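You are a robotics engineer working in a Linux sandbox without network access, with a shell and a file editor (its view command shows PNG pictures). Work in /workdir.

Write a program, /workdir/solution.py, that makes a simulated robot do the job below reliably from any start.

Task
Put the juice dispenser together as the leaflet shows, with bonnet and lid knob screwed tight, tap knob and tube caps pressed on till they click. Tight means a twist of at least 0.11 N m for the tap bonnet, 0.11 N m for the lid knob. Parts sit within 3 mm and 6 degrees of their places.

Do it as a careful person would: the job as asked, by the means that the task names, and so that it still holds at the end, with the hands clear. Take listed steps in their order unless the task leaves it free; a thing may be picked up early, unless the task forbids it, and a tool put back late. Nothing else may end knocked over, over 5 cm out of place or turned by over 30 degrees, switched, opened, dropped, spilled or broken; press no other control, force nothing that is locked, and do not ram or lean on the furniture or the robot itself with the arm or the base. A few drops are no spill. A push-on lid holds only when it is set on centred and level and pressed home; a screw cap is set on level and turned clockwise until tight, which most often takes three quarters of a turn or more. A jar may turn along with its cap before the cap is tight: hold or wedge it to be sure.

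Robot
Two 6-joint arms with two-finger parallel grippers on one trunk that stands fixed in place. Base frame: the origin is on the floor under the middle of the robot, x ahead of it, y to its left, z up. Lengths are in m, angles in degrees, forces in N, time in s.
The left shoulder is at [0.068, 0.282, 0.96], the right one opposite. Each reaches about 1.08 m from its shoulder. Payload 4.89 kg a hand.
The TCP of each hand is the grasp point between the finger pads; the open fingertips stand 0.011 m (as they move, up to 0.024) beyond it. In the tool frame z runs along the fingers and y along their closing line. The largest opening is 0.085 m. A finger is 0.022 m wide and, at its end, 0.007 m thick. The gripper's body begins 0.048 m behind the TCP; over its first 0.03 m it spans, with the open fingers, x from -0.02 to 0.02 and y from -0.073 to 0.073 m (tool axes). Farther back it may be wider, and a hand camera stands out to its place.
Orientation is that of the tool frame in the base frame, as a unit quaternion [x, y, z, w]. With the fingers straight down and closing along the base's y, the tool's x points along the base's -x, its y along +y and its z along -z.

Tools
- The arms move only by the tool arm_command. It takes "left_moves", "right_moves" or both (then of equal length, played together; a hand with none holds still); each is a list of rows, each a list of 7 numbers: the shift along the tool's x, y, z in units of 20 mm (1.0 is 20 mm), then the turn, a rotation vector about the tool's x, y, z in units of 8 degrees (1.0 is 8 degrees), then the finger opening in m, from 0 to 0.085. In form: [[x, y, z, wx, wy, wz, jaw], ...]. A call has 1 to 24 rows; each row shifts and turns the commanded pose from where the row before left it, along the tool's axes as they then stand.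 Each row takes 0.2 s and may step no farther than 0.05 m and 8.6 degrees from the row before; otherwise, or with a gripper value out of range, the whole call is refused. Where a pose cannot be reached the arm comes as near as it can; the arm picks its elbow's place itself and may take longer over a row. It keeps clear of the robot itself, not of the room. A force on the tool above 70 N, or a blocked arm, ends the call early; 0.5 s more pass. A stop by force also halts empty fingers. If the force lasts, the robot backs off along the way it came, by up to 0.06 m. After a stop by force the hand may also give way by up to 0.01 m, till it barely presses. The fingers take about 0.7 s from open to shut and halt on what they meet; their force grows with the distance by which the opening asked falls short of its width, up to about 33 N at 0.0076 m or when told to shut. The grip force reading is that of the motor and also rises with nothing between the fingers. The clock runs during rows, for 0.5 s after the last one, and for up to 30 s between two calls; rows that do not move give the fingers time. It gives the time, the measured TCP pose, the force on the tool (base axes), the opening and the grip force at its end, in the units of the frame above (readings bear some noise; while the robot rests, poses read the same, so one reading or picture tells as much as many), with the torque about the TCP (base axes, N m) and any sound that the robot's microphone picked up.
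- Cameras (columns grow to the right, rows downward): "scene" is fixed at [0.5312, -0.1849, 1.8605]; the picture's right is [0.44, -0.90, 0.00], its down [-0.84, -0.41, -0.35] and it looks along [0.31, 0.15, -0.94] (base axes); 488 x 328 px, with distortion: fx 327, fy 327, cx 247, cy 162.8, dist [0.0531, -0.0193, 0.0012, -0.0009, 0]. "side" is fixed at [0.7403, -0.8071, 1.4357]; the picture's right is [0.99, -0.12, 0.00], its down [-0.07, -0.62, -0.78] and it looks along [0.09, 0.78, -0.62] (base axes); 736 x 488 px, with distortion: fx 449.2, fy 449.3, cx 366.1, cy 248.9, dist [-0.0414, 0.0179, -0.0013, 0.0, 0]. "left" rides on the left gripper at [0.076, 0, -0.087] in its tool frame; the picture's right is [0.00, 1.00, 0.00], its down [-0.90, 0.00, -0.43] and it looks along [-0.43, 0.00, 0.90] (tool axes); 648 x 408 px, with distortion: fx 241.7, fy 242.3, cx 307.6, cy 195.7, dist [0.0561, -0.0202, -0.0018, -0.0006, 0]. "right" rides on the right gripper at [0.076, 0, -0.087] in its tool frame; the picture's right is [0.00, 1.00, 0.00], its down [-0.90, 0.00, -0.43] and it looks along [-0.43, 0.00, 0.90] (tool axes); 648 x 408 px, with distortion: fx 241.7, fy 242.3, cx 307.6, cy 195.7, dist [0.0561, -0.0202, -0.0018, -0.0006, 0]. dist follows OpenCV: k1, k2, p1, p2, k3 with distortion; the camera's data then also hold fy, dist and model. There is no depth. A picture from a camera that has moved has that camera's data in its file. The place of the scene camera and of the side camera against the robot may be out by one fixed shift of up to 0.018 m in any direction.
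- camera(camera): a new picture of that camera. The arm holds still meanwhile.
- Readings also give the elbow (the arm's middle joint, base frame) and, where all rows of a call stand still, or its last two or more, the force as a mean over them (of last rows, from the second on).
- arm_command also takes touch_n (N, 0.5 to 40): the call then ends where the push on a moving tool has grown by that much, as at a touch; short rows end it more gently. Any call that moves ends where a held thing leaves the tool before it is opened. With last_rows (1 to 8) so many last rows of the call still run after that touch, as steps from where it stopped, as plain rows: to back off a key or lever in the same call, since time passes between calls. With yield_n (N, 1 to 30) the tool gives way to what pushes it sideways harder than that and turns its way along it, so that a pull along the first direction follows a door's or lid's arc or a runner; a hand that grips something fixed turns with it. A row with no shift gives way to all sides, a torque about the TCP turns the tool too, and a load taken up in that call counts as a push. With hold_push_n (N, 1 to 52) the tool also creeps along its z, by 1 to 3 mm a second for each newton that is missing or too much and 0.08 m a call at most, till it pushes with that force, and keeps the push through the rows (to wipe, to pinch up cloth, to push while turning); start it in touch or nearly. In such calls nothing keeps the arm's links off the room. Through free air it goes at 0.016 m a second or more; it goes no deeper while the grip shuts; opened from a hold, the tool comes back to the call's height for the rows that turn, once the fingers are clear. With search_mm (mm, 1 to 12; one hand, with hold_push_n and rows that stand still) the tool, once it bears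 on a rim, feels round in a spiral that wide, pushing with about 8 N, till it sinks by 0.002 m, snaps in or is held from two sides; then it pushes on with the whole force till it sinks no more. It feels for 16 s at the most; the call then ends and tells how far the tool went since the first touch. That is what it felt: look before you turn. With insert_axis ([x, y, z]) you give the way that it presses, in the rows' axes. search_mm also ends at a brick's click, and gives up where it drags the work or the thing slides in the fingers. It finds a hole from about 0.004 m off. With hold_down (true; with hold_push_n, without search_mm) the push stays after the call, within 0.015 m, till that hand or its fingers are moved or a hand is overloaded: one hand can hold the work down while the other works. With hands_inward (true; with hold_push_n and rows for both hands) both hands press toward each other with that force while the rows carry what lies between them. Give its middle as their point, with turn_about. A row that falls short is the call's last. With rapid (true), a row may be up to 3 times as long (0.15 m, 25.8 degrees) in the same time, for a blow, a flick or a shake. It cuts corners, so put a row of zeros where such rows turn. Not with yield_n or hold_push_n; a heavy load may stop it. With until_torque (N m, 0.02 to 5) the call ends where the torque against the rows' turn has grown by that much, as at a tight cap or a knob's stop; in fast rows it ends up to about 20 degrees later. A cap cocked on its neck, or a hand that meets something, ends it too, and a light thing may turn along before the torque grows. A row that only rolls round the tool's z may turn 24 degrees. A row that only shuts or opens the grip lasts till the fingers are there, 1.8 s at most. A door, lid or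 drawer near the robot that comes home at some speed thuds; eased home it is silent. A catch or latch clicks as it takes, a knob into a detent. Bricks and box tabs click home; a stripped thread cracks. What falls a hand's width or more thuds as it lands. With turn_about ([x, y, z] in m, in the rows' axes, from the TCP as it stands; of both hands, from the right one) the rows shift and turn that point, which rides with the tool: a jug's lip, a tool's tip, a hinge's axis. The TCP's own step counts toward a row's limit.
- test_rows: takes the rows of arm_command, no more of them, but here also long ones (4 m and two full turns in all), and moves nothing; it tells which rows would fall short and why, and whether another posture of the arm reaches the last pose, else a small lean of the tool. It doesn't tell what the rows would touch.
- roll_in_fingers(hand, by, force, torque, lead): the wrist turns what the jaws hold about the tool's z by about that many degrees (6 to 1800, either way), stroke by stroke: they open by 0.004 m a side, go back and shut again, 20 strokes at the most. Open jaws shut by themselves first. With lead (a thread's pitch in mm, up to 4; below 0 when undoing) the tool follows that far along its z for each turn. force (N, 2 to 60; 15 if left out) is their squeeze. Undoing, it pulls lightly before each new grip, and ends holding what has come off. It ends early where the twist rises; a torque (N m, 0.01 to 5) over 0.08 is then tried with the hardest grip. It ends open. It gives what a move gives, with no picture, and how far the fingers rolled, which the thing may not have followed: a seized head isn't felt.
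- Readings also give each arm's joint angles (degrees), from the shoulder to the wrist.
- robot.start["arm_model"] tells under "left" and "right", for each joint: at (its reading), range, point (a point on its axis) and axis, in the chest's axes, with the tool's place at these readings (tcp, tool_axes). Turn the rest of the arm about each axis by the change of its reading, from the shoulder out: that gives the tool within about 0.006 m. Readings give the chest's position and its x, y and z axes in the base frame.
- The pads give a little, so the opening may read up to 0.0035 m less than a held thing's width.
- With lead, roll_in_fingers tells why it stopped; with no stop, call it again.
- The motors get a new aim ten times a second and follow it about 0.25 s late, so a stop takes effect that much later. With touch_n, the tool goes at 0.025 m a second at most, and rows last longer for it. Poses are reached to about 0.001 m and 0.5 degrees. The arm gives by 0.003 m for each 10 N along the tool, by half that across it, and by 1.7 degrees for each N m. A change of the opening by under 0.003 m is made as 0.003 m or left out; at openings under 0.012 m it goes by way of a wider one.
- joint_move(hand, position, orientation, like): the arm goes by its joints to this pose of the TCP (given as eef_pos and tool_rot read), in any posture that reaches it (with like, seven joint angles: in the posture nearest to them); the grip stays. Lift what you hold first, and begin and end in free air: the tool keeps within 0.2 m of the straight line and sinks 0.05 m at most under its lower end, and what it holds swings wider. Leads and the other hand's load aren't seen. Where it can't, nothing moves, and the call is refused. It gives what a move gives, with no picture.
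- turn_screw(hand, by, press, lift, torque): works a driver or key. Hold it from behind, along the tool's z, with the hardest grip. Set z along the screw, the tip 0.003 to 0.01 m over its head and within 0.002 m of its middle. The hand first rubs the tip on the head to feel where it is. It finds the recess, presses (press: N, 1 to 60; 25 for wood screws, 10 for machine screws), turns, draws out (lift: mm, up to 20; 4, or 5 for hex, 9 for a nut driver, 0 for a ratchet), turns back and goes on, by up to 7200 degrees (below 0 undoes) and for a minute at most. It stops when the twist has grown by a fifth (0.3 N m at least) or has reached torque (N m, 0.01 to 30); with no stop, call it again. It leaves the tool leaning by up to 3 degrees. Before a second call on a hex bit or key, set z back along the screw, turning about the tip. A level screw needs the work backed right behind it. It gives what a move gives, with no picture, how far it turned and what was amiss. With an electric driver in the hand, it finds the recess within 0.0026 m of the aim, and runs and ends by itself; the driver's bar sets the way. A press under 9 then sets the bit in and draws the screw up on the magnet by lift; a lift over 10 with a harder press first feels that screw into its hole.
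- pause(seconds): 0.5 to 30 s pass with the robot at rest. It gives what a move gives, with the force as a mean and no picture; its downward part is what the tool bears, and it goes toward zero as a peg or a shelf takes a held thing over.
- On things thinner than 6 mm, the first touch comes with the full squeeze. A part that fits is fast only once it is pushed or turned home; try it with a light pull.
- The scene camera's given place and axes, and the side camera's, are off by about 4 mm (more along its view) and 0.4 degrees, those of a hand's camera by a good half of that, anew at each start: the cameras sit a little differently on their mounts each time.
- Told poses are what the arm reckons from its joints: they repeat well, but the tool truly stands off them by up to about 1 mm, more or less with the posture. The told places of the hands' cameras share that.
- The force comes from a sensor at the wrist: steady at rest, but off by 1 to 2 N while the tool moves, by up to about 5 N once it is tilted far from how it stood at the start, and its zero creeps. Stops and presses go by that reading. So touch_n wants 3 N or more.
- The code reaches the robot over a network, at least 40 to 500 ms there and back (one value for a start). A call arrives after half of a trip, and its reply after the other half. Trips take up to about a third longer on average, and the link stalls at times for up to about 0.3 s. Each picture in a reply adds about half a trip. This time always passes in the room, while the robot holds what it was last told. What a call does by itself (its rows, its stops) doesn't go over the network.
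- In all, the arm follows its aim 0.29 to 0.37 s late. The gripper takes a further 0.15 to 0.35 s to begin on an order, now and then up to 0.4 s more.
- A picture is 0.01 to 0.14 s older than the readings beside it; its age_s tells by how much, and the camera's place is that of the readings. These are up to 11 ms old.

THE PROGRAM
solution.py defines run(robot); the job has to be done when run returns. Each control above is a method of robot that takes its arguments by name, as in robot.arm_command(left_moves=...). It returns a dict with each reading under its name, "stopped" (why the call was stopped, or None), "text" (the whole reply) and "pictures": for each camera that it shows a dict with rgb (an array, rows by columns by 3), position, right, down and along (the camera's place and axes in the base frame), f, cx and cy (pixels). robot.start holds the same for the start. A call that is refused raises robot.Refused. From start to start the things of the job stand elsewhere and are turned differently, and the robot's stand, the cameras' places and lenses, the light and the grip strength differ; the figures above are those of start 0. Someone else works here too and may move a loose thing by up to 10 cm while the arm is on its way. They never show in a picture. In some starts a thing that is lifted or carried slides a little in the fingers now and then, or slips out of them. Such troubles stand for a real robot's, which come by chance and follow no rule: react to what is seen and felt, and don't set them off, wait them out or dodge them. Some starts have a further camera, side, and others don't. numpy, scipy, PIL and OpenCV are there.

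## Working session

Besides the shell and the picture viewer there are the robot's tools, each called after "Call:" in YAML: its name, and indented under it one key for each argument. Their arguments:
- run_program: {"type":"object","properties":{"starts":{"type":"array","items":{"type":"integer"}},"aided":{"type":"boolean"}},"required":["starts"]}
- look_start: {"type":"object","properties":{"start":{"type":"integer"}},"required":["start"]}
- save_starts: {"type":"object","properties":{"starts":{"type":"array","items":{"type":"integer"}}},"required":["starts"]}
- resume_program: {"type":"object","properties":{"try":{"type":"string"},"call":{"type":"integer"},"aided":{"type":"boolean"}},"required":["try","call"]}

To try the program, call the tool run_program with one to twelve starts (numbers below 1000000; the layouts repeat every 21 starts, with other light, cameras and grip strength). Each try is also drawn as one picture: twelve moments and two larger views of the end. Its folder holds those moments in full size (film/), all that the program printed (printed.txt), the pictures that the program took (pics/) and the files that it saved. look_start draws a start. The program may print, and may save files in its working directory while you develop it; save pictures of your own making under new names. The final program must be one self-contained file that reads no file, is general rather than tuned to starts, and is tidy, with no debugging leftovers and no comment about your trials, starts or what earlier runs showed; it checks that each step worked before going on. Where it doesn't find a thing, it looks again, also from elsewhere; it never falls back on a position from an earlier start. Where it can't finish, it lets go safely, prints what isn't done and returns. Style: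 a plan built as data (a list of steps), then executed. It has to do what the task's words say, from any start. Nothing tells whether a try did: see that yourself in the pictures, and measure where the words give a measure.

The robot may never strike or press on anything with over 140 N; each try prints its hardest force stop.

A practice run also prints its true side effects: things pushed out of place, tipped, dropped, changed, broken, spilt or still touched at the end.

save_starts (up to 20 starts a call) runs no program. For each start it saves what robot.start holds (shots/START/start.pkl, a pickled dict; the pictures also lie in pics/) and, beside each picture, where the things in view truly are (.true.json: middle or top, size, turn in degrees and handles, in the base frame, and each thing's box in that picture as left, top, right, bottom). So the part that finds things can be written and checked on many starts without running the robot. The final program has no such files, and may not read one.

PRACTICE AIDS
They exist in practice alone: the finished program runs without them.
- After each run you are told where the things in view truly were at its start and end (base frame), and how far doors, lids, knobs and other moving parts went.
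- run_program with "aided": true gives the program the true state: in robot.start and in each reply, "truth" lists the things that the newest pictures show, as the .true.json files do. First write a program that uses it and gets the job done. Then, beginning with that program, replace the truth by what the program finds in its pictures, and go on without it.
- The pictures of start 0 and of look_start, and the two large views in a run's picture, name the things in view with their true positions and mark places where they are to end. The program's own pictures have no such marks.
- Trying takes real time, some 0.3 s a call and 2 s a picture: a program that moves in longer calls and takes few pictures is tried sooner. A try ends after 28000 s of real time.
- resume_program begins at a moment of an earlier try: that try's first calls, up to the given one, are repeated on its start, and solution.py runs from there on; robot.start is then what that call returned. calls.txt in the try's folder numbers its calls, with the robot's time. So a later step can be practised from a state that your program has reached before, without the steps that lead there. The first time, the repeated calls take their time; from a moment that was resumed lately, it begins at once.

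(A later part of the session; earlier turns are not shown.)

```bash
cd /workdir && cat src/h_job.py src/z_run.py
```

```text
# ---------------------------------------------------------------- the job

# Rounds of shifts and twists at which a part is tried if it does not enter.
PECKS = [[(max(k - 1, 0) ** 0.5 * spread * MM * heading(137.5 * k + 500 * spread), wrap(11.5 * k, 30))
          for k in range(10)] for spread in (0.42, 0.55, 0.48, 0.8)]
# Twists (N m) at which quick turning ends, and at which a part counts as tight.
SNUG, TIGHT = 0.15, 0.28
HARDEST_PRESS = 50.0
ATTEMPTS = 10


class Job:
    """Carries out the plan step by step."""

    def __init__(self, robot):
        self.robot = robot
        self.room = Room()
        self.arms = [Arm(robot, name, self.room) for name in ("left", "right")]
        self.arms[0].other, self.arms[1].other = self.arms[::-1]
        self.planner = Planner(self.room, self.arms)
        self.eyes = Eyes(robot, self.room, self.arms, self.planner)
        self.todo = list(PLAN)

    # ---- handling

    def take(self, arm, name, grasp):
        """Looks at a part from just above and grips it. Tells how it lies in the hand."""
        things, width = self.room.things, grasp.grip.width
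        above = standoff(name, things[name])
        arm.set_jaw(grasp.grip.opening)
        arm.travel((things[name] @ grasp.pose).raised(above))
        for _ in range(3):
            if self.eyes.locate(arm.look(), name) < 0.003:
                break
            arm.line((things[name] @ grasp.pose).raised(above))
        else:
            raise Trouble(f"the {name} does not stay in one place")
        tool = things[name] @ grasp.pose
        arm.line(tool.raised(above - 0.015))
        if arm.feel(tool, 5) and arm.pose.p[2] - tool.p[2] > 0.003:
            raise Trouble(f"the fingers met something at the {name}")
        in_hand = arm.pose.inv() @ things[name]
        arm.set_jaw(0.0)
        if not max(width - 4, 1) < arm.width / MM < width + 3:
            arm.set_jaw(grasp.grip.opening)
            raise Trouble(f"the fingers did not get hold of the {name}")
        return in_hand.shifted((0, -(in_hand @ grasp.pose.p)[1], 0))

    def pick(self, name, carry):
        """Takes and lifts a part, and makes sure that it sits well in the fingers."""
        arm = carry.arm
        arm.in_hand = self.take(arm, name, carry.take) @ carry.take.pose @ carry.put.pose.inv()
        arm.load, arm.source = name, arm.pose @ arm.in_hand
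        arm.clicked = arm.other.clicked = False
        grasped = arm.aim
        try:
            if arm.feel(grasped.raised(0.025), 10):
                raise Trouble(f"the {name} does not come free")
            slide, tilt = self.eyes.spot_load(arm, arm.look())
            if slide > 0.004 or tilt > 5:
                raise Trouble(f"the {name} slid in the fingers")
        except Trouble:
            if arm.load:
                arm.feel(grasped, 4, 0.003)
                self.let_go(arm, name)
                self.room.things[name] = arm.source
            raise
        self.eyes.watch()

    def let_go(self, arm, name):
        arm.load = None
        arm.set_jaw(min(max(arm.width + 0.016, 0.022), OPEN))
        arm.rise(standoff(name, self.room.things[name]))

    def put_down(self, arm, goal):
        """Sets the load on the table."""
        name, tool = arm.load, goal @ arm.in_hand.inv()
        arm.travel(tool.raised(0.03))
        if not arm.feel(tool.raised(0.003), 4):
            arm.feel(tool.raised(-0.006), 3, 0.0015)
        self.let_go(arm, name)
        self.room.things[name] = goal

    def make_room(self, name, stand_poses=()):
        """Moves away what keeps the hands from a part."""
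        for other in self.planner.blockers(name) or ():
            self.set_aside(other, [*stand_poses, elbow_room(self.room.things[name].p)])

    def make_way(self, name, plan, stand_poses=()):
        """The carry that `plan` gives for a part, if any. Where the table is too full, smaller parts make way."""
        room, carry = self.room, plan()
        if carry:
            return carry
        smaller = [other for other in room.loose() if girth(other) < girth(name)]
        with room.imagined():
            room.things = room.without(*smaller)
            wish = plan()
        for other in smaller if wish else ():
            if gap_between(other, room.things[other], name, wish.goal) < 0.05:
                self.set_aside(other, [*stand_poses, elbow_room(wish.goal.p)])
        return wish and plan()

    def set_aside(self, name, stand_poses=()):
        """Stands a part upright at a free place, clear of a stand at those poses.
        If it lies on its head, that goes by way of its side."""
        self.make_room(name, stand_poses)
        for _ in range(4):
            tumbled = self.room.things[name].tilt > TUMBLED
            carry = self.make_way(name, lambda: self.planner.carry_aside(name, stand_poses), stand_poses)
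            if not carry:
                raise Trouble(f"there is no free place for the {name}")
            self.pick(name, carry)
            self.put_down(carry.arm, carry.goal)
            if tumbled:
                find = self.eyes.inspect(name, carry.goal)
                if find.merit < FOUND:
                    raise Trouble(f"the {name} did not stay where it was put")
                self.room.things[name] = find.pose
            if self.room.things[name].tilt < TUMBLED:
                return
        raise Trouble(f"the {name} does not stand upright")

    def hold_down(self, arm, name, touch):
        """Bears on a part with shut fingertips at `touch`, a pose in its frame, till the hand moves again."""
        arm.set_jaw(0.0)
        arm.travel((self.room.things[name] @ touch).raised(0.025))
        self.eyes.locate(arm.look(), name)
        tool = self.room.things[name] @ touch
        arm.line(tool.raised(0.01))
        if not arm.feel(tool.raised(-0.006), 4):
            raise Trouble(f"the fingertips did not meet the {name}")
        arm.station = arm.pose
        arm.send([STILL] * 10, hold_push_n=22, hold_down=True, insert_axis=(-UP @ arm.aim.R).tolist())

    def insert(self, arm, pecks):
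        """Lowers the load into its seat, gently trying these pecks while it meets the rim. Tells whether it is in."""
        name, seat, home = arm.load, SEATS[arm.load], self.planner.seat(arm.load)
        tool = home @ arm.in_hand.inv()
        aims = [tool.turned(twist if is_round(name) else twist / 16, home.p).shifted(shift) for shift, twist in pecks]
        gaps = arm.ball_gaps(aims, arm.width + 0.016, (name,)).min(1)
        if arm.ball_gaps([tool], arm.width, (name,)).min() < -0.002:
            raise Trouble(f"the {name} sits too crooked in the fingers")
        arm.line(tool.raised(arm.aim.p[2] - tool.p[2]))
        if arm.feel(tool.raised((seat.entry + 4) * MM), 5):
            raise Trouble(f"the {name} met something above its seat")
        for aim in compress(aims, gaps > min(gaps[0] - 0.002, 0.001)):
            arm.line(aim.raised((seat.entry + 2) * MM))
            idle = arm.force[2]
            if not arm.feel(aim.raised((seat.entry - 3) * MM), 3, 0.001) and arm.force[2] - idle < 1.5:
                arm.feel(aim.raised((seat.loose - 2.5) * MM), 3, 0.002)
                if (arm.pose.p - tool.p)[2] < min(seat.loose + 5, (seat.entry + seat.loose) / 2) * MM:
                    return True
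            arm.line(aim.raised((seat.entry + 2) * MM))
        arm.line(tool.raised(seat.hover * MM))
        return False

    # ---- the steps

    def position(self, step):
        """Slides the stand, if need be, to where both arms can work on it.

        The hand bears part of its weight all the way, or the leading edge of its plate would dig in.
        """
        for _ in range(4):
            way, movers = self.planner.site(self.todo)
            for name in movers:
                self.set_aside(name, way)
            if len(way) == 1:
                return
            carry = self.planner.slide(way[0], way[-1])
            arm = carry.arm
            self.take(arm, step.part, carry.take)
            shift = (way[-1].p - self.room.things[step.part].p) * (1, 1, 0)
            arm.line(arm.aim.raised(0.006))
            blocked = arm.feel(arm.aim.shifted(shift).raised(0.0015), 25)
            arm.line(arm.aim.raised(-0.005))
            self.let_go(arm, step.part)
            self.room.move(step.part, way[-1].shifted((arm.pose.p - way[-1] @ carry.take.pose.p) * (1, 1, 0)))
            if blocked:
                raise Trouble("the stand does not slide")
            self.eyes.spot(arm.look(), step.part, 2 * np.array(LOOSE))
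            self.eyes.stand_back()
        raise Trouble("the stand does not come to its place")

    def place(self, step):
        """Brings a part to its seat, by way of another place on the table if need be, and sets it in."""
        name, seat = step.part, SEATS[step.part]
        if self.eyes.seated(name):
            return
        if self.room.things[name].tilt > TUMBLED:
            self.set_aside(name)
        self.make_room(name)
        for _ in range(4):
            carry = self.make_way(name, lambda: self.planner.next_carry(name))
            if not carry:
                self.set_aside(name)
            elif norm(carry.goal.p - self.planner.seat(name).p) > 0.001:
                self.pick(name, carry)
                self.put_down(carry.arm, carry.goal)
            else:
                break
        else:
            raise Trouble(f"the {name} cannot be brought to its seat")
        arm, hover = carry.arm, (carry.goal @ carry.put.pose).raised(seat.hover * MM)
        if seat.blind:
            arm.set_jaw(carry.put.grip.opening)
            arm.travel(hover)
            self.eyes.locate(arm.look(), seat.host)
        self.pick(name, carry)
        arm.travel(hover)
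        for pecks in PECKS:
            view = arm.look()
            self.eyes.spot_load(arm, view)
            if not seat.blind:
                self.eyes.locate(view, seat.host)
            if self.insert(arm, pecks):
                break
        else:
            raise Trouble(f"the {name} does not enter its seat")
        self.let_go(arm, name)
        self.eyes.check_seat(arm, name)

    def screw(self, step):
        """Turns a part clockwise, stroke by stroke, till it is tight."""
        name, grip = step.part, GRIPS[step.part][0]
        stroke = self.planner.stroke(name)
        if not stroke:
            raise Trouble(f"no hand can turn the {name}")
        arm, start, angle = stroke
        arm.set_jaw(grip.opening)
        arm.travel(start.turned(-angle / 2).raised(0.05))
        start = start.shifted((self.eyes.check_seat(arm, name) - start.p) * (1, 1, 0))
        arm.line(start.raised(0.04))
        if arm.feel(start, 5):
            raise Trouble(f"the fingers met something at the {name}")
        snug = tight = False
        for _ in range(int(2000 / angle)):
            arm.line(start)
            idle = arm.torque[2]
            arm.set_jaw(0.0)
            if abs(arm.width / MM - grip.width) > 4:
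                raise Trouble(f"the fingers did not get hold of the {name}")
            if snug:
                for _ in range(int(min(angle, 36) / 2)):
                    arm.send([(0, 0, 0, 0, 0, 2 / 8), STILL], hold_push_n=step.push)
                    tight = arm.torque[2] - idle > TIGHT
                    if tight:
                        break
                snug = False
            else:
                count = int(np.ceil(angle / 8))
                rows = [STILL] * 3 + [(0, 0, 0, 0, 0, angle / count / 8)] * count
                snug = bool(arm.send(rows, hold_push_n=step.push, until_torque=SNUG))
            arm.send([(0, 0, -0.015 * step.push, 0, 0, 0)])
            arm.set_jaw(grip.opening)
            if tight:
                break
        arm.rise(0.045)
        if not tight:
            raise Trouble(f"the {name} does not get tight")
        self.room.move(name, self.planner.seat(name))
        self.eyes.check_seat(arm, name, screwed=True)

    def press(self, step):
        """Pushes on a part with shut fingertips till it clicks, unless it did so as it was set on."""
        name = step.part
        if any(arm.clicked for arm in self.arms):
            return
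        way = self.planner.pressing(step)
        if not way:
            raise Trouble(f"no hand can press the {name}")
        arm, tool, touch = way
        if step.steady:
            self.hold_down(arm.other, step.steady, touch)
        arm.set_jaw(0.0)
        arm.travel(tool.raised(0.035))
        tool = tool.shifted((self.eyes.check_seat(arm, name) - tool.p) * (1, 1, 0))
        arm.line(tool.raised(0.01))
        idle = arm.force[2]
        if not arm.feel(tool.raised(-0.008), 4):
            raise Trouble(f"the fingertips did not meet the {name}")
        for _ in range(16):
            if arm.clicked or arm.force[2] - idle > HARDEST_PRESS:
                break
            arm.send([(0, 0, 0.1, 0, 0, 0)])
        arm.send([(0, 0, -1, 0, 0, 0)])
        arm.line(tool.raised(0.035))
        if not arm.clicked:
            raise Trouble(f"the {name} did not click")
        self.eyes.check_seat(arm, name)
        if step.steady:
            self.clear_hands()

    def centre(self, step):
        """Takes out the tank's play in the stand's notch, by narrowing the fingers round a part of the tap."""
        name, width, things = step.part, GRIPS[step.part][0].width * MM, self.room.things
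        for allowed in (1.3, 1.8, 2.5):
            if abs((things["stand"].inv() @ self.planner.seat("plunger").p)[1]) < allowed * MM:
                return
            arm, grasp = self.planner.centring(name)
            arm.set_jaw(width + 0.028)
            arm.travel((things["stand"] @ grasp).raised(0.06))
            self.eyes.locate(arm.look(), "tank")
            arm.line((things["stand"] @ grasp).raised(0.03))
            if arm.feel(things["stand"] @ grasp, 4):
                raise Trouble(f"the fingers met something at the {name}")
            for slack in (14, 7, 0.5, 28):
                arm.set_jaw(width + slack * MM)
            arm.rise(0.06)
            self.eyes.locate(arm.look(), "tank")
        raise Trouble("the tap does not come to the middle of its notch")

    # ---- seeing it through

    def unload(self, arm):
        """Sets the load back where it was taken from or, if that was tried, at a free place."""
        name, source, arm.source = arm.load, arm.source, None
        places = [source] if source and heights(name, source)[0] < TABLE_Z + 0.003 else []
        ways = [rest.turned(yaw) for rest in rests(name) for yaw in range(0, 360, 360 if turnable(name, rest) else 45)]
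        for place in chain(places, chain.from_iterable(self.planner.free_places(name, ways))):
            tool = place @ arm.in_hand.inv()
            if (tool.R[2, 2] < -0.45 and arm.reaches([tool], 0)[0] and
                    arm.ball_gaps([tool], arm.width + 0.016, (name,)).min() > -0.001 and arm.route(tool.raised(0.03))):
                return self.put_down(arm, place)
        raise Trouble(f"there is no free place for the {name}")

    def clear_hands(self):
        """Sets down what is held and takes both hands away from the work."""
        for arm in sorted(self.arms, key=lambda arm: (not arm.load, arm.station is not arm.home)):
            if arm.station is not arm.home:
                arm.station = arm.home
                arm.send([(*(0.3 * UP @ arm.aim.R), 0, 0, 0)])
            if arm.load:
                self.unload(arm)
            elif arm.jaw == 0 and arm.width > 0.001:
                arm.set_jaw(min(max(arm.width + 0.016, 0.022), OPEN))
                arm.rise(0.04)
            arm.park()

    def do(self, step, attempt):
        """One attempt at a step. After any trouble it begins with a fresh look at everything."""
        self.planner.whim = 4.0 * max(attempt - 1, 0)
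        if not self.room.known or step.part in self.room.upset:
            if self.room.table:
                self.clear_hands()
            self.room.upset.update([step.part] if attempt > 1 else [])
            self.eyes.survey(step.part)
            if step is not PLAN[0] and "tank" not in self.room.hosts and not self.eyes.seated("tank"):
                self.position(PLAN[0])
        if step.action in ("screw", "press") and step.part not in self.room.hosts:
            self.place(step)
        getattr(self, step.action)(step)

    def persist(self, what, attempts, action):
        """Repeats an action till it works. Tells whether it did.

        A picture or a plan with nothing in it to compute with counts as a trouble like any other.
        """
        for attempt in range(attempts):
            try:
                action(attempt)
                return True
            except (Trouble, self.robot.Refused, ValueError, cv2.error) as trouble:
                print(f"Trying to {what}: {trouble}")
                self.room.known = False
        return False

    def withdraw(self, attempt):
        """Takes the hands away for good. A load that finds no place is in the end set down right where it is."""
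        for arm in self.arms:
            if arm.load and attempt > 2:
                arm.load = None
                arm.feel(arm.aim.raised(TABLE_Z - arm.aim.p[2]), 4)
                arm.set_jaw(min(arm.width + 0.02, OPEN))
                arm.feel(arm.aim.raised(0.05), 8)
        self.clear_hands()

    def work(self):
        """Does as many steps as it can, and ends with empty hands."""
        while self.todo and self.persist(self.todo[0], ATTEMPTS, lambda attempt: self.do(self.todo[0], attempt)):
            self.todo.pop(0)
        self.persist("take the hands away", 5, self.withdraw)


def run(robot):
    job = Job(robot)
    job.work()
    print("Not done: " + ", ".join(map(str, job.todo)) if job.todo else "The dispenser is put together.")
def run(robot):
    S = robot.start
    x = X(robot, find_table([View(p, None, OPEN if c in ("left", "right") else None) for c, p in S["pictures"].items() if c != "side"]))
    for a in x.arms: a.park()
    x.snap(); x.knob_arm = "right" if x.T["stand"].p[1] > 0 else "left"
    for a in x.arms:
        for y in (0.1, 0.2, 0.3, 0.4): a.travel(Pose((0.62, y * a.side, 1.05), tool_rot(0))); x.snap(a, "survey")
        a.park()
    for n in SEATS:
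        a, P = x.bring(n, 0.143 if n in ("ice tube", "infuser") else FIRST[n] * MM + 0.02); x.peck(a, n, P)
        if n == "bonnet": x.screw(a, n, P, x.T["stand"].yaw + 180, 28, dict(hold_push_n=3))
        if n == "lid knob": x.screw(a, n, P, tool_yaw(P), 100, dict(hold_push_n=8))
        if n in ("tap knob", "ice cap", "infuser cap"): x.tips(a, n)
        else: x.release(a, n)
        x.snap(a, "after " + n); print(x.rel(n))
        if n == "tap knob": b = a.other; a.park(); b.station = None; x.release(b, "tank", 0.045); b.park()
    for a in x.arms: a.park()
    x.snap()
```

```bash
cd /workdir && cat src/g_eyes.py && cat src/b_shapes.py
```

```text
# ---------------------------------------------------------------- keeping track of things

# Where each hand looks from: x and y in the table's frame (y toward its own side), and its turn.
SURVEY = [(-0.30, 0.42, 0), (-0.30, 0.13, 0), (-0.10, 0.12, 0), (-0.08, 0.22, -70), (-0.08, 0.40, 0), (-0.08, 0.42, 70)]
BIG_PARTS = [*BODY, "lid"]
SMALL_PARTS = ["ice tube", "pan", "grate", "infuser", "ice cap", "infuser cap", "tap knob", "lid knob", "bonnet",
               "plunger"]
# What a fallen part may lie on: the table, the stand's plate, the grate.
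FLOORS = (0.0, 0.012, 0.032)
# How far a part may be off where it is thought to be: shifts (mm), tilts and turn.
LOOSE = (8, 8, 0, 0, 0, 6)
JUST_SET = (0.6, 0.6, 5, 6, 6, 0.6)
PLAY = {"stand": (8, 8, 0, 0, 0, 0.1), "pan": (1, 1, 0, 0, 0, 0.5), "tank": (0.3, 0.3, 0, 0, 0, 5),
        "plunger": (0.7, 0.7, 0, 0.5, 0.5, 0), "ice tube": (0.7, 0.7, 0, 1, 1, 0),
        "infuser": (0.7, 0.7, 0, 1, 1, 0), "lid": (1.5, 1.5, 0, 0, 0, 0)}
# How well the pictures have to bear out a part for it to count as found, and for a hunt to end at once.
FOUND, CERTAIN = 0.42, 0.55


def least_support(name):
    """The clear tank shows only faint edges, also when it is on the stand."""
    return 0.23 if name in BODY else FOUND


class Eyes:
    """Keeps the room's model true to what the cameras show."""

    def __init__(self, robot, room, arms, planner):
        self.robot, self.room, self.arms, self.planner = robot, room, arms, planner
        self.surveys = 0
        self.last_seen = {}
        self.overviews = []

    # ---- the whole table

    def watch(self):
        """Notes from overhead whether a loose thing has left the place where it is thought to be."""
        now = View(self.robot.camera(camera="scene")["pictures"]["scene"])
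        for arm in self.arms:
            now.hide(arm.balls([arm.pose], OPEN, bool(arm.load))[0] + (0, 0, 0, 0.03))
        for name, pose in self.room.without(*self.room.hosts).items():
            earlier = [view for view, things in self.overviews
                       if name in things and norm(things[name].p - pose.p) < 0.005]
            likeness = [now.likeness(view, pose @ hull(name)) for view in earlier]
            if max(filter(None, likeness), default=1.0) < 0.45:
                self.room.known = False
        self.overviews.append((now, dict(self.room.things)))

    def stand_back(self):
        for arm in self.arms:
            arm.park()
        self.watch()

    def sweep(self, arm):
        """Views of the arm's half of the table, from a little elsewhere each time."""
        table, shots = self.room.table, []
        arm.set_jaw(OPEN)
        for x, y, yaw in SURVEY:
            at = table @ (x, y * arm.side, 0.29) + min(self.surveys, 1) * 0.05 * heading(140 * self.surveys)
            across = heading(bearing(at - arm_base(arm.side)) - 90)
            poses = [Pose(at + rise * UP, rot(lean * across) @ tool_rot(table.yaw + yaw * arm.side))
                     for rise in (0, 0.05) for lean in range(0, 50, 4)]
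            usable = arm.reaches(poses, 0.015) & (arm.gaps(poses) > 0.025)
            if usable.any() and arm.route(poses[usable.argmax()]):
                arm.travel(poses[usable.argmax()])
                shots.append((arm.picture(), arm.pose))
        if not shots:
            raise Trouble(f"the {arm.name} hand cannot look over the table")
        arm.mount = arm.mount or camera_mount([picture for picture, _ in shots], arm.pose)
        return [View(picture, tool, OPEN, arm.mount) for picture, tool in shots]

    def look_round(self):
        """Views of the whole table. The first time, table and leaflet are found in them."""
        room, pictures = self.room, self.robot.start["pictures"]
        overviews = [View(pictures["scene"])] + [View(pictures[arm.name], arm.first) for arm in self.arms]
        room.table = room.table or find_table(overviews)
        self.stand_back()
        scene = self.overviews[-1][0]
        if not self.surveys:
            room.table = find_table(overviews + [scene])
        views = [view for arm in self.arms for view in self.sweep(arm)]
        if not self.surveys:
            room.table = find_table(views + overviews + [scene])
            room.things["leaflet"] = find_leaflet(views + [scene], room.table)
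        self.surveys += 1
        return views

    def survey(self, wanted):
        """Finds all that is not yet built in; what is doubtful or may be upset, from close by.

        A part that is hidden and not yet wanted is looked for again in its turn.
        """
        room, views = self.room, self.look_round()
        self.last_seen.update(room.things)
        loose = [name for name in BIG_PARTS + SMALL_PARTS if name not in room.hosts]
        room.things = room.without(*set(loose) - set(room.hosts.values()))
        chart, missing, hidden = Chart(views, room, room.table, TABLE_HALF + 0.03, {}), [], set()
        for name in loose:
            finds = [chart.judge(name, self.last_seen[name])] if name in self.last_seen else []
            enough = FOUND if finds or name in BODY else CERTAIN
            finds += [chart.standing(name)] if name in BIG_PARTS or not finds else []
            best = max(finds, key=lambda find: find.merit)
            if best.merit > enough and (name in BODY or name not in room.upset):
                room.move(name, best.pose)
            else:
                missing.append(name)
        for name in missing:
            chart = Chart(views, room, room.table, TABLE_HALF + 0.03, room.without(name))
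            best = chart.standing(name)
            pose = best.pose if best.merit > CERTAIN and name not in room.upset else self.hunt(name, chart)
            if not pose:
                if name in (wanted, *BODY) or name not in self.last_seen:
                    raise Trouble(f"the {name} is not to be seen")
                hidden.add(name)
            room.move(name, pose or self.last_seen[name])
        self.overviews = [(self.overviews[-1][0], dict(room.things))]
        room.upset, room.known = hidden, True

    # ---- a part that has fallen or gone

    def guesses(self, name, chart):
        """Where the part may be, the likeliest first."""
        room = self.room
        seats = [self.planner.seat(name)] if SEATS[name].host in ("stand", *room.hosts) else []
        last = [self.last_seen[name]] if name in self.last_seen else []
        yield from (seat for seat, pose in product(seats, last) if norm((seat.p - pose.p)[:2]) < max(girth(name), 0.03))
        for chart in (chart, chart.colour_blind()):
            yield from (find.pose for find in chart.lying(name, FLOORS, 14)[:6] if find.merit > FOUND)
        yield from last + seats + [chart.standing(name).pose]
        yield from (Pose(room.things["stand"] @ (0.13 * heading(angle))) for angle in range(0, 360, 90))

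    def hunt(self, name, chart):
        """The pose of a part that may lie anywhere and anyhow. None if it is not to be seen."""
        finds, tried = [], []
        for guess in self.guesses(name, chart) if name in SEATS else ():
            if all(norm(guess @ middle(name) - other) > 0.06 for other in tried):
                tried.append(guess @ middle(name))
                finds.append(self.inspect(name, guess))
                if finds[-1].merit > CERTAIN and finds[-1].evidence > 50:
                    return finds[-1].pose
        finds = [find for find in finds if find.merit > FOUND]
        best = max(finds, key=lambda find: find.evidence + chart.judge(name, find.pose).evidence, default=None)
        return best and best.pose

    def close_views(self, name):
        """Views of a part from close by: one from above and three from the sides."""
        place, others = self.room.things[name] @ middle(name), self.room.without(name)
        turns = [tool_rot(yaw, lean) for yaw in range(0, 360, 30) for lean in (-15, 0, 15, 35)]
        poses = [Pose(place - distance * R[:, 2], R) for distance in (0.07, 0.1, 0.14, 0.2) for R in turns]
        options = []
        for arm in self.arms:
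            free = arm.reaches(poses, 0.015) & (arm.ball_gaps(poses, OPEN).min(1) > 0.015)
            options += [(arm, pose, pose @ CAMERA - place) for pose in compress(poses, free)
                        if unhidden(place[None], pose @ CAMERA, others)[0]]
        eyes = np.reshape([eye for _, _, eye in options], (-1, 3))
        ways, costs, views = eyes / norm(eyes)[:, None], 8 * norm(eyes), []
        for flatness in (-4, 1, 1, 1):
            ranking = np.argsort(costs + flatness * ways[:, 2])
            k = next((k for k in ranking[:6] if options[k][0].route(options[k][1])), None)
            if k is not None:
                arm, pose, _ = options[k]
                arm.travel(pose)
                arm.set_jaw(OPEN)
                views.append(arm.look())
                costs += 6 * np.maximum(ways @ ways[k] - 0.4, 0) ** 2
        return views

    def inspect(self, name, guess):
        """The best find of a part round about a guess, however it lies there."""
        room = self.room
        with room.imagined():
            room.things[name] = guess
            views = self.close_views(name)
        if not views:
            return Find(guess, 0.0, 0.0)
        level = heights(name, guess)[0]
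        lowest = level - 0.012 if level > TABLE_Z + 0.1 else TABLE_Z
        chart = Chart(views, room, Pose((*(guess @ middle(name))[:2], lowest)), (0.1, 0.1), room.without(name), False)
        floors = np.arange(0, level + 0.013 - lowest, 0.006)
        finds = [chart.judge(name, guess, 3, 3), *chart.lying(name, floors, 24)[:3]]
        sides = [Pose(), end_for_end(name)][:len(rests(name))]
        finds = [chart.judge(name, find.pose @ side, 3, 3) for find in finds for side in sides]
        best = max(finds, key=lambda find: find.evidence)
        if name == "lid":
            tries = shift_grid((2, 2, 2), 1), turn_grid((4, 4, 0), (1, 1, 1))
            best = chart.judge(name, best_match(best.pose, room.sights(name, best.pose, views), *tries), 3, 3)
        return replace(best, pose=settled(name, best.pose))

    # ---- what is before the hand

    def spot(self, view, name, freedom):
        """Finds a part, with all that sits on it, near where it is thought to be. Tells how far off that was."""
        before, support = self.room.things[name], 0.0
        freedom = np.multiply(freedom, (1, 1, 1, 1, 1, turnable(name, before)))
        sights = self.room.sights(name, before, [view])
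        if sights:
            pose, support = refit(before, sights, freedom, shift_grid(freedom[:3], max(0.6, freedom[0] / 10)),
                                  turn_grid(freedom[3:], (3, 3, 0.7)))
        if support < least_support(name):
            raise Trouble(f"the {name} is not where it was")
        self.room.move(name, pose)
        return norm(pose.p - before.p)

    def locate(self, view, name):
        """Finds a loose part, or a built-in one by way of all the parts under it. Tells how far the lowest was off."""
        room = self.room
        if name not in room.hosts:
            return self.spot(view, name, PLAY[name] if name == "stand" and "tank" in room.hosts else LOOSE)
        off = self.locate(view, room.hosts[name])
        room.move(name, upright(*self.planner.seat(name).p, room.things[name].yaw))
        self.spot(view, name, PLAY[name])
        return off

    def spot_load(self, arm, view):
        """Finds the held part between the fingers. Tells how far it has slid, and how far it has tilted."""
        name, view, down = arm.load, view.from_hand(), -UP @ arm.pose.R
        pinch = Pose((0, 0, 0.012))
        sights = [(view, placed(pinch.inv() @ arm.in_hand, seen_outline(name, arm.in_hand, view, {})))]
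        slides = np.arange(-6 * MM, standoff(name, Pose()) - 0.025, 0.6 * MM)[:, None] * down
        roll = 12 if name in ("tap knob", "lid knob") else 0 if is_round(name) else 2.5
        sway = 2 if roll and name != "lid knob" else 0.3
        spin, steps = 0 if is_round(name) else 6, (max(roll / 5, 0.5), 2, 1)
        pose, support = refit(pinch, sights, (0.3, 0.1, 0.3, sway, sway, max(spin / 6, 0.1)), slides,
                              turn_grid((roll, 0, spin), steps), turn_grid((roll, 24, 0), steps))
        if support < least_support(name) * (0.67 if name == "plunger" else 1):
            raise Trouble(f"the {name} does not sit right in the fingers")
        arm.in_hand = pose @ pinch.inv() @ arm.in_hand
        self.room.things[name] = arm.pose @ arm.in_hand
        return (pose.p - pinch.p) @ down, norm(rotvec(pose.R))

    def seated(self, name, screwed=False):
        """Whether a part was last seen in its seat. If so, it counts as built in from now on."""
        room, seat = self.room, SEATS[name]
        pose, home = room.things[name], self.planner.seat(name)
        off, proud = home.inv() @ pose, heights(name, pose)[1] - heights(name, home)[1]
        room.hosts.pop(name, None)
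        if (norm(off.p[:2]) < 4 * MM and off.tilt < 12 and (is_round(name) or abs(wrap(off.yaw, 180)) < 6)
                and proud < (4.5 if screwed else seat.loose + min(8, 0.7 * seat.entry)) * MM):
            room.things[name] = upright(*home.p, pose.yaw).raised(np.clip(off.p[2], 0, (not screwed) * seat.loose * MM))
            room.hosts[name] = seat.host
        return name in room.hosts

    def check_seat(self, arm, name, screwed=False):
        """Makes sure that a part sits in its seat. Tells where it is."""
        view = arm.look()
        self.locate(view, "tank" if "tank" in self.room.hosts else "stand")
        self.room.hosts.pop(name, None)
        self.spot(view, name, JUST_SET)
        place = self.room.things[name] @ middle(name)
        if not self.seated(name, screwed):
            raise Trouble(f"the {name} does not sit in its place")
        return place


# ---------------------------------------------------------------- the parts' shapes

@dataclass
class Solid:
    """An upright cylinder, cone or box in a part's frame (mm): hollow if it has a wall, open below if a mouth."""
    z0: float
    z1: float
    r: float = 0.0
    half: tuple = (0.0, 0.0)
    at: tuple = (0.0, 0.0)
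    wall: float = 0.0
    taper: float = 0.0
    mouth: float = 0.0
    edges: str = "top foot side"
    opaque: bool = True

    def radius(self, z):
        return self.r - self.taper * np.clip((self.z1 - z) / (self.z1 - self.z0), 0, 1)

    def distance(self, points):
        """Signed distance of points in the part's frame (m)."""
        q = np.abs(points[..., :2] / MM - self.at) - self.half
        flat = norm(np.maximum(q, 0)) + np.minimum(q.max(-1), 0) - self.radius(points[..., 2] / MM)
        if self.wall:
            flat = np.maximum(flat, -flat - self.wall)
        high = np.abs(points[..., 2] / MM - (self.z0 + self.z1) / 2) - (self.z1 - self.z0) / 2
        return (np.hypot(np.maximum(flat, 0), np.maximum(high, 0)) + np.minimum(np.maximum(flat, high), 0)) * MM

    def rim(self, z, inset=0.0):
        """Points with tangents along a level outline."""
        if self.r:
            count = int(np.clip(self.r * 0.8 + 16, 12, 72)) // 4 * 4
            a = (np.arange(count) + 0.5) * 2 * np.pi / count
            out = np.c_[np.cos(a), np.sin(a)]
            flat, tangent = (self.radius(z) - inset) * out, out[:, ::-1] * (-1, 1)
        else:
            corners = np.array([(1, 1), (-1, 1), (-1, -1), (1, -1)]) * np.subtract(self.half, inset)
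            sides = [(a, b, int(np.clip(length / 3, 0, 20))) for a, b, length in
                     zip(corners, np.roll(corners, -1, 0), 2 * self.half)]
            flat = np.vstack([np.linspace(a, b, n + 2)[1:-1] for a, b, n in sides])
            tangent = np.vstack([np.tile((b - a) / norm(b - a), (n, 1)) for a, b, n in sides])
        return np.c_[flat + self.at, np.full(len(flat), z), tangent, np.zeros(len(flat))]

    def flanks(self, eye):
        """Points with tangents along the upright outlines that an eye (mm) sees."""
        heights = np.linspace(self.z0, self.z1, 2 + int(np.clip((self.z1 - self.z0) / 4, 2, 10)))[1:-1]
        if not self.r:
            feet = np.array(list(product((-1, 1), repeat=2))) * self.half + self.at
            return np.array([[*foot, z, *UP] for foot in feet for z in heights])
        slope, to_eye = self.taper / (self.z1 - self.z0), eye[:2] - self.at
        cosine = (self.r + slope * (eye[2] - self.z1)) / max(norm(to_eye), 1e-6)
        ways = [heading(bearing(to_eye) + sign * np.degrees(np.arccos(np.clip(cosine, -1, 1)))) for sign in (-1, 1)]
        points = [[*(self.at + self.radius(z) * way[:2]), z, *(UP + slope * way)] for way in ways for z in heights]
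        return np.array(points)[:len(points) if abs(cosine) < 1 else 0]

    def brow(self, eye):
        """What an eye (mm) sees of a rounded top rim: the stretch that faces away from it."""
        rim = self.rim(self.z1)
        return rim[((rim[:, :2] - self.at) * (rim[:, :2] - eye[:2])).sum(1) > 0]

    def outline(self, eye):
        makers = {"top": lambda: self.rim(self.z1), "bore": lambda: self.rim(self.z1, self.wall),
                  "foot": lambda: self.rim(self.z0), "brow": lambda: self.brow(eye / MM),
                  "side": lambda: self.flanks(eye / MM)}
        mouth = self.rim(self.z0, self.r - self.mouth) if self.mouth else np.zeros((0, 6))
        return np.vstack([mouth] + [makers[edge]() for edge in self.edges.split()])


def tube(radius):
    return [Solid(2, 112, radius, wall=3.2, edges="top bore foot side"), Solid(0, 2, radius, taper=1.5, edges="foot"),
            Solid(1, 108, radius - 2, edges="")]


# Each frame lies in the middle of the part's foot (stand and tank: on the tank's axis), x toward the front.
SHAPES = {
    "stand": [Solid(0.5, 11.5, half=(127.5, 84.3), at=(43.4, 0), edges="top foot"),
              Solid(11.5, 16.6, half=(31.4, 53.5), at=(130, 0), wall=2.5, edges="top bore"),
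              Solid(11.5, 105, 57.8, edges="side"), Solid(105, 112, 81, edges=""),
              Solid(112, 126, 81, wall=5.4, edges="top bore")],
    "pan": [Solid(0, 19.8, half=(27.9, 49.9), wall=2.8, edges="top bore foot side"),
            Solid(0, 4, half=(27, 49), edges="")],
    "grate": [Solid(12, 15.3, half=(24.2, 46), edges="top"),
              *(Solid(15.3, 30.5, half=(10.6, 1.2), at=(0, y), edges="top side") for y in (44.7, -44.7)),
              *(Solid(0, 12, half=(24, 2.4), at=(0, y), edges="foot") for y in (43.6, -43.6))],
    "tank": [Solid(0.8, 134.8, 74.9, wall=3.7, edges="top bore foot", opaque=False),
             Solid(4, 25.7, 23.6, at=(0, -34), wall=3.3, edges="top bore"),
             Solid(4, 25.7, 19.6, at=(0, 36), wall=3.3, edges="top bore"),
             Solid(11.7, 45.7, 14.9, at=(125, 0), wall=4.5, edges="top bore foot side"),
             Solid(15, 30, half=(18, 7), at=(93, 0), edges="")],
    "plunger": [Solid(0.5, 24, 10), Solid(24, 57.3, 2.9, edges="top side")],
    "bonnet": [Solid(0, 15.9, 20, wall=16.6, mouth=15.2, edges="top bore foot side")],
    "tap knob": [Solid(0, 10.5, 8.7, mouth=3.3, edges="foot side"), Solid(10.5, 16, 12.5, taper=3.8, edges="side"),
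                 Solid(16, 23.8, 12.4, edges="brow side"), Solid(23.8, 25.7, 11.1, edges="top", opaque=False)],
    "ice tube": tube(19.9),
    "infuser": tube(15.9),
    "ice cap": [Solid(0, 14.4, 23.3, mouth=20.3)],
    "infuser cap": [Solid(0, 14.4, 19.3, mouth=16.3)],
    "lid": [Solid(8, 11.5, 76.6, edges="top"), Solid(0, 8, 70, edges=""), Solid(12, 25.7, 13.9),
            Solid(25.7, 37.8, 2.7, edges="top side")],
    "lid knob": [Solid(0, 16.6, 11, mouth=3.3, edges="foot side"), Solid(16.6, 26.8, 16.8)],
    "leaflet": [Solid(-3, 0, half=(150, 212), at=(150, 0), edges="top")],
}
BODY = ("stand", "tank")
# The other ways in which a part can lie on the table, as turns from upright.
ON_SIDE, ON_END, ON_HEAD = (0, 90, 0), (90, 0, 0), (0, 180, 0)
TUMBLES = {"pan": [ON_SIDE, ON_END, ON_HEAD], "grate": [ON_SIDE, ON_END, ON_HEAD], "plunger": [ON_SIDE],
           "tap knob": [(0, 78, 0), (0, 98, 0), ON_HEAD], "lid knob": [(0, 72, 0), (0, 96, 0), ON_HEAD],
           "lid": [], "stand": [], "tank": []}


def is_round(name):
    return all(solid.r and solid.at == (0, 0) for solid in SHAPES[name])


def turnable(name, pose):
    """Whether turning the part about the vertical makes any difference."""
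    return not is_round(name) or 20 < pose.tilt < 160


@cache
def hull(name):
    """Points along all rims of a part."""
    rims = [solid.rim(z)[:, :3] for solid in SHAPES[name] for z in (solid.z0, solid.z1)]
    corners = [(*solid.at + np.multiply(solid.half, signs), z) for solid in SHAPES[name]
               for signs in product((-1, 1), repeat=2) for z in (solid.z0, solid.z1)]
    return np.unique(np.vstack([rim[::1 + len(rim) // 20] for rim in rims] + corners), axis=0) * MM


def middle(name):
    """The point halfway up a part's axis."""
    return hull(name)[:, 2].max() / 2 * UP


def end_for_end(name):
    """The turn that puts a part on its head."""
    return Pose(2 * middle(name), rot(ON_HEAD))


def heights(name, pose):
    """Of the part's lowest and highest point."""
    z = (pose @ hull(name))[:, 2]
    return z.min(), z.max()


def grounded(name, pose):
    return pose.raised(TABLE_Z - heights(name, pose)[0])


def resting(name, R):
    """The pose of a part, turned by R, that lies on the level of the origin with its middle above it."""
    pose = Pose(-R @ middle(name), R)
    return pose.raised(-heights(name, pose)[0]) if pose.tilt > 0.1 else Pose(R=R)


def rests(name):
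    return [resting(name, rot(turn)) for turn in [(0, 0, 0), *TUMBLES.get(name, [ON_SIDE, ON_HEAD])]]


def distance_to(name, pose, points):
    local = pose.inv() @ points
    return np.min([solid.distance(local) for solid in SHAPES[name]], 0)


@cache
def extent(name):
    """How far the part reaches from its frame's origin."""
    return max(np.hypot(norm(np.abs(solid.at) + solid.half) + solid.r, solid.z1) for solid in SHAPES[name]) * MM


def girth(name):
    """The radius of the part's widest piece."""
    return max(norm(solid.half) + solid.r for solid in SHAPES[name]) * MM


@cache
def own_balls(name):
    """Balls round a part, in its own frame."""
    balls = [[*point / MM, 0] for point in hull(name)]
    for solid in SHAPES[name]:
        size = np.array([solid.half[0] + solid.r, solid.half[1] + solid.r, (solid.z1 - solid.z0) / 2])
        radius = np.clip(size.min(), 4, 12)
        inner = np.maximum(size - radius, 0)
        for z in np.linspace(-inner[2], inner[2], 1 + int(np.ceil(inner[2] / 12))):
            count = 1 + int(np.ceil(inner[:2].max() / 4))
            for a in np.linspace(0, 360, count, endpoint=False) if solid.r else ():
                balls.append([*(solid.at + inner[0] * heading(a)[:2]), z + solid.z0 + size[2], radius])
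            for i, j in product((-1, 0, 1), repeat=2) if not solid.r else ():
                balls.append([*(solid.at + inner[:2] * (i, j)), z + solid.z0 + size[2], radius])
    return np.unique(np.array(balls), axis=0) * MM


def balls_round(name, pose):
    return np.c_[pose @ own_balls(name)[:, :3], own_balls(name)[:, 3]]


def gap_between(name, pose, other, other_pose):
    balls = balls_round(name, pose)
    return (distance_to(other, other_pose, balls[:, :3]) - balls[:, 3]).min()
```

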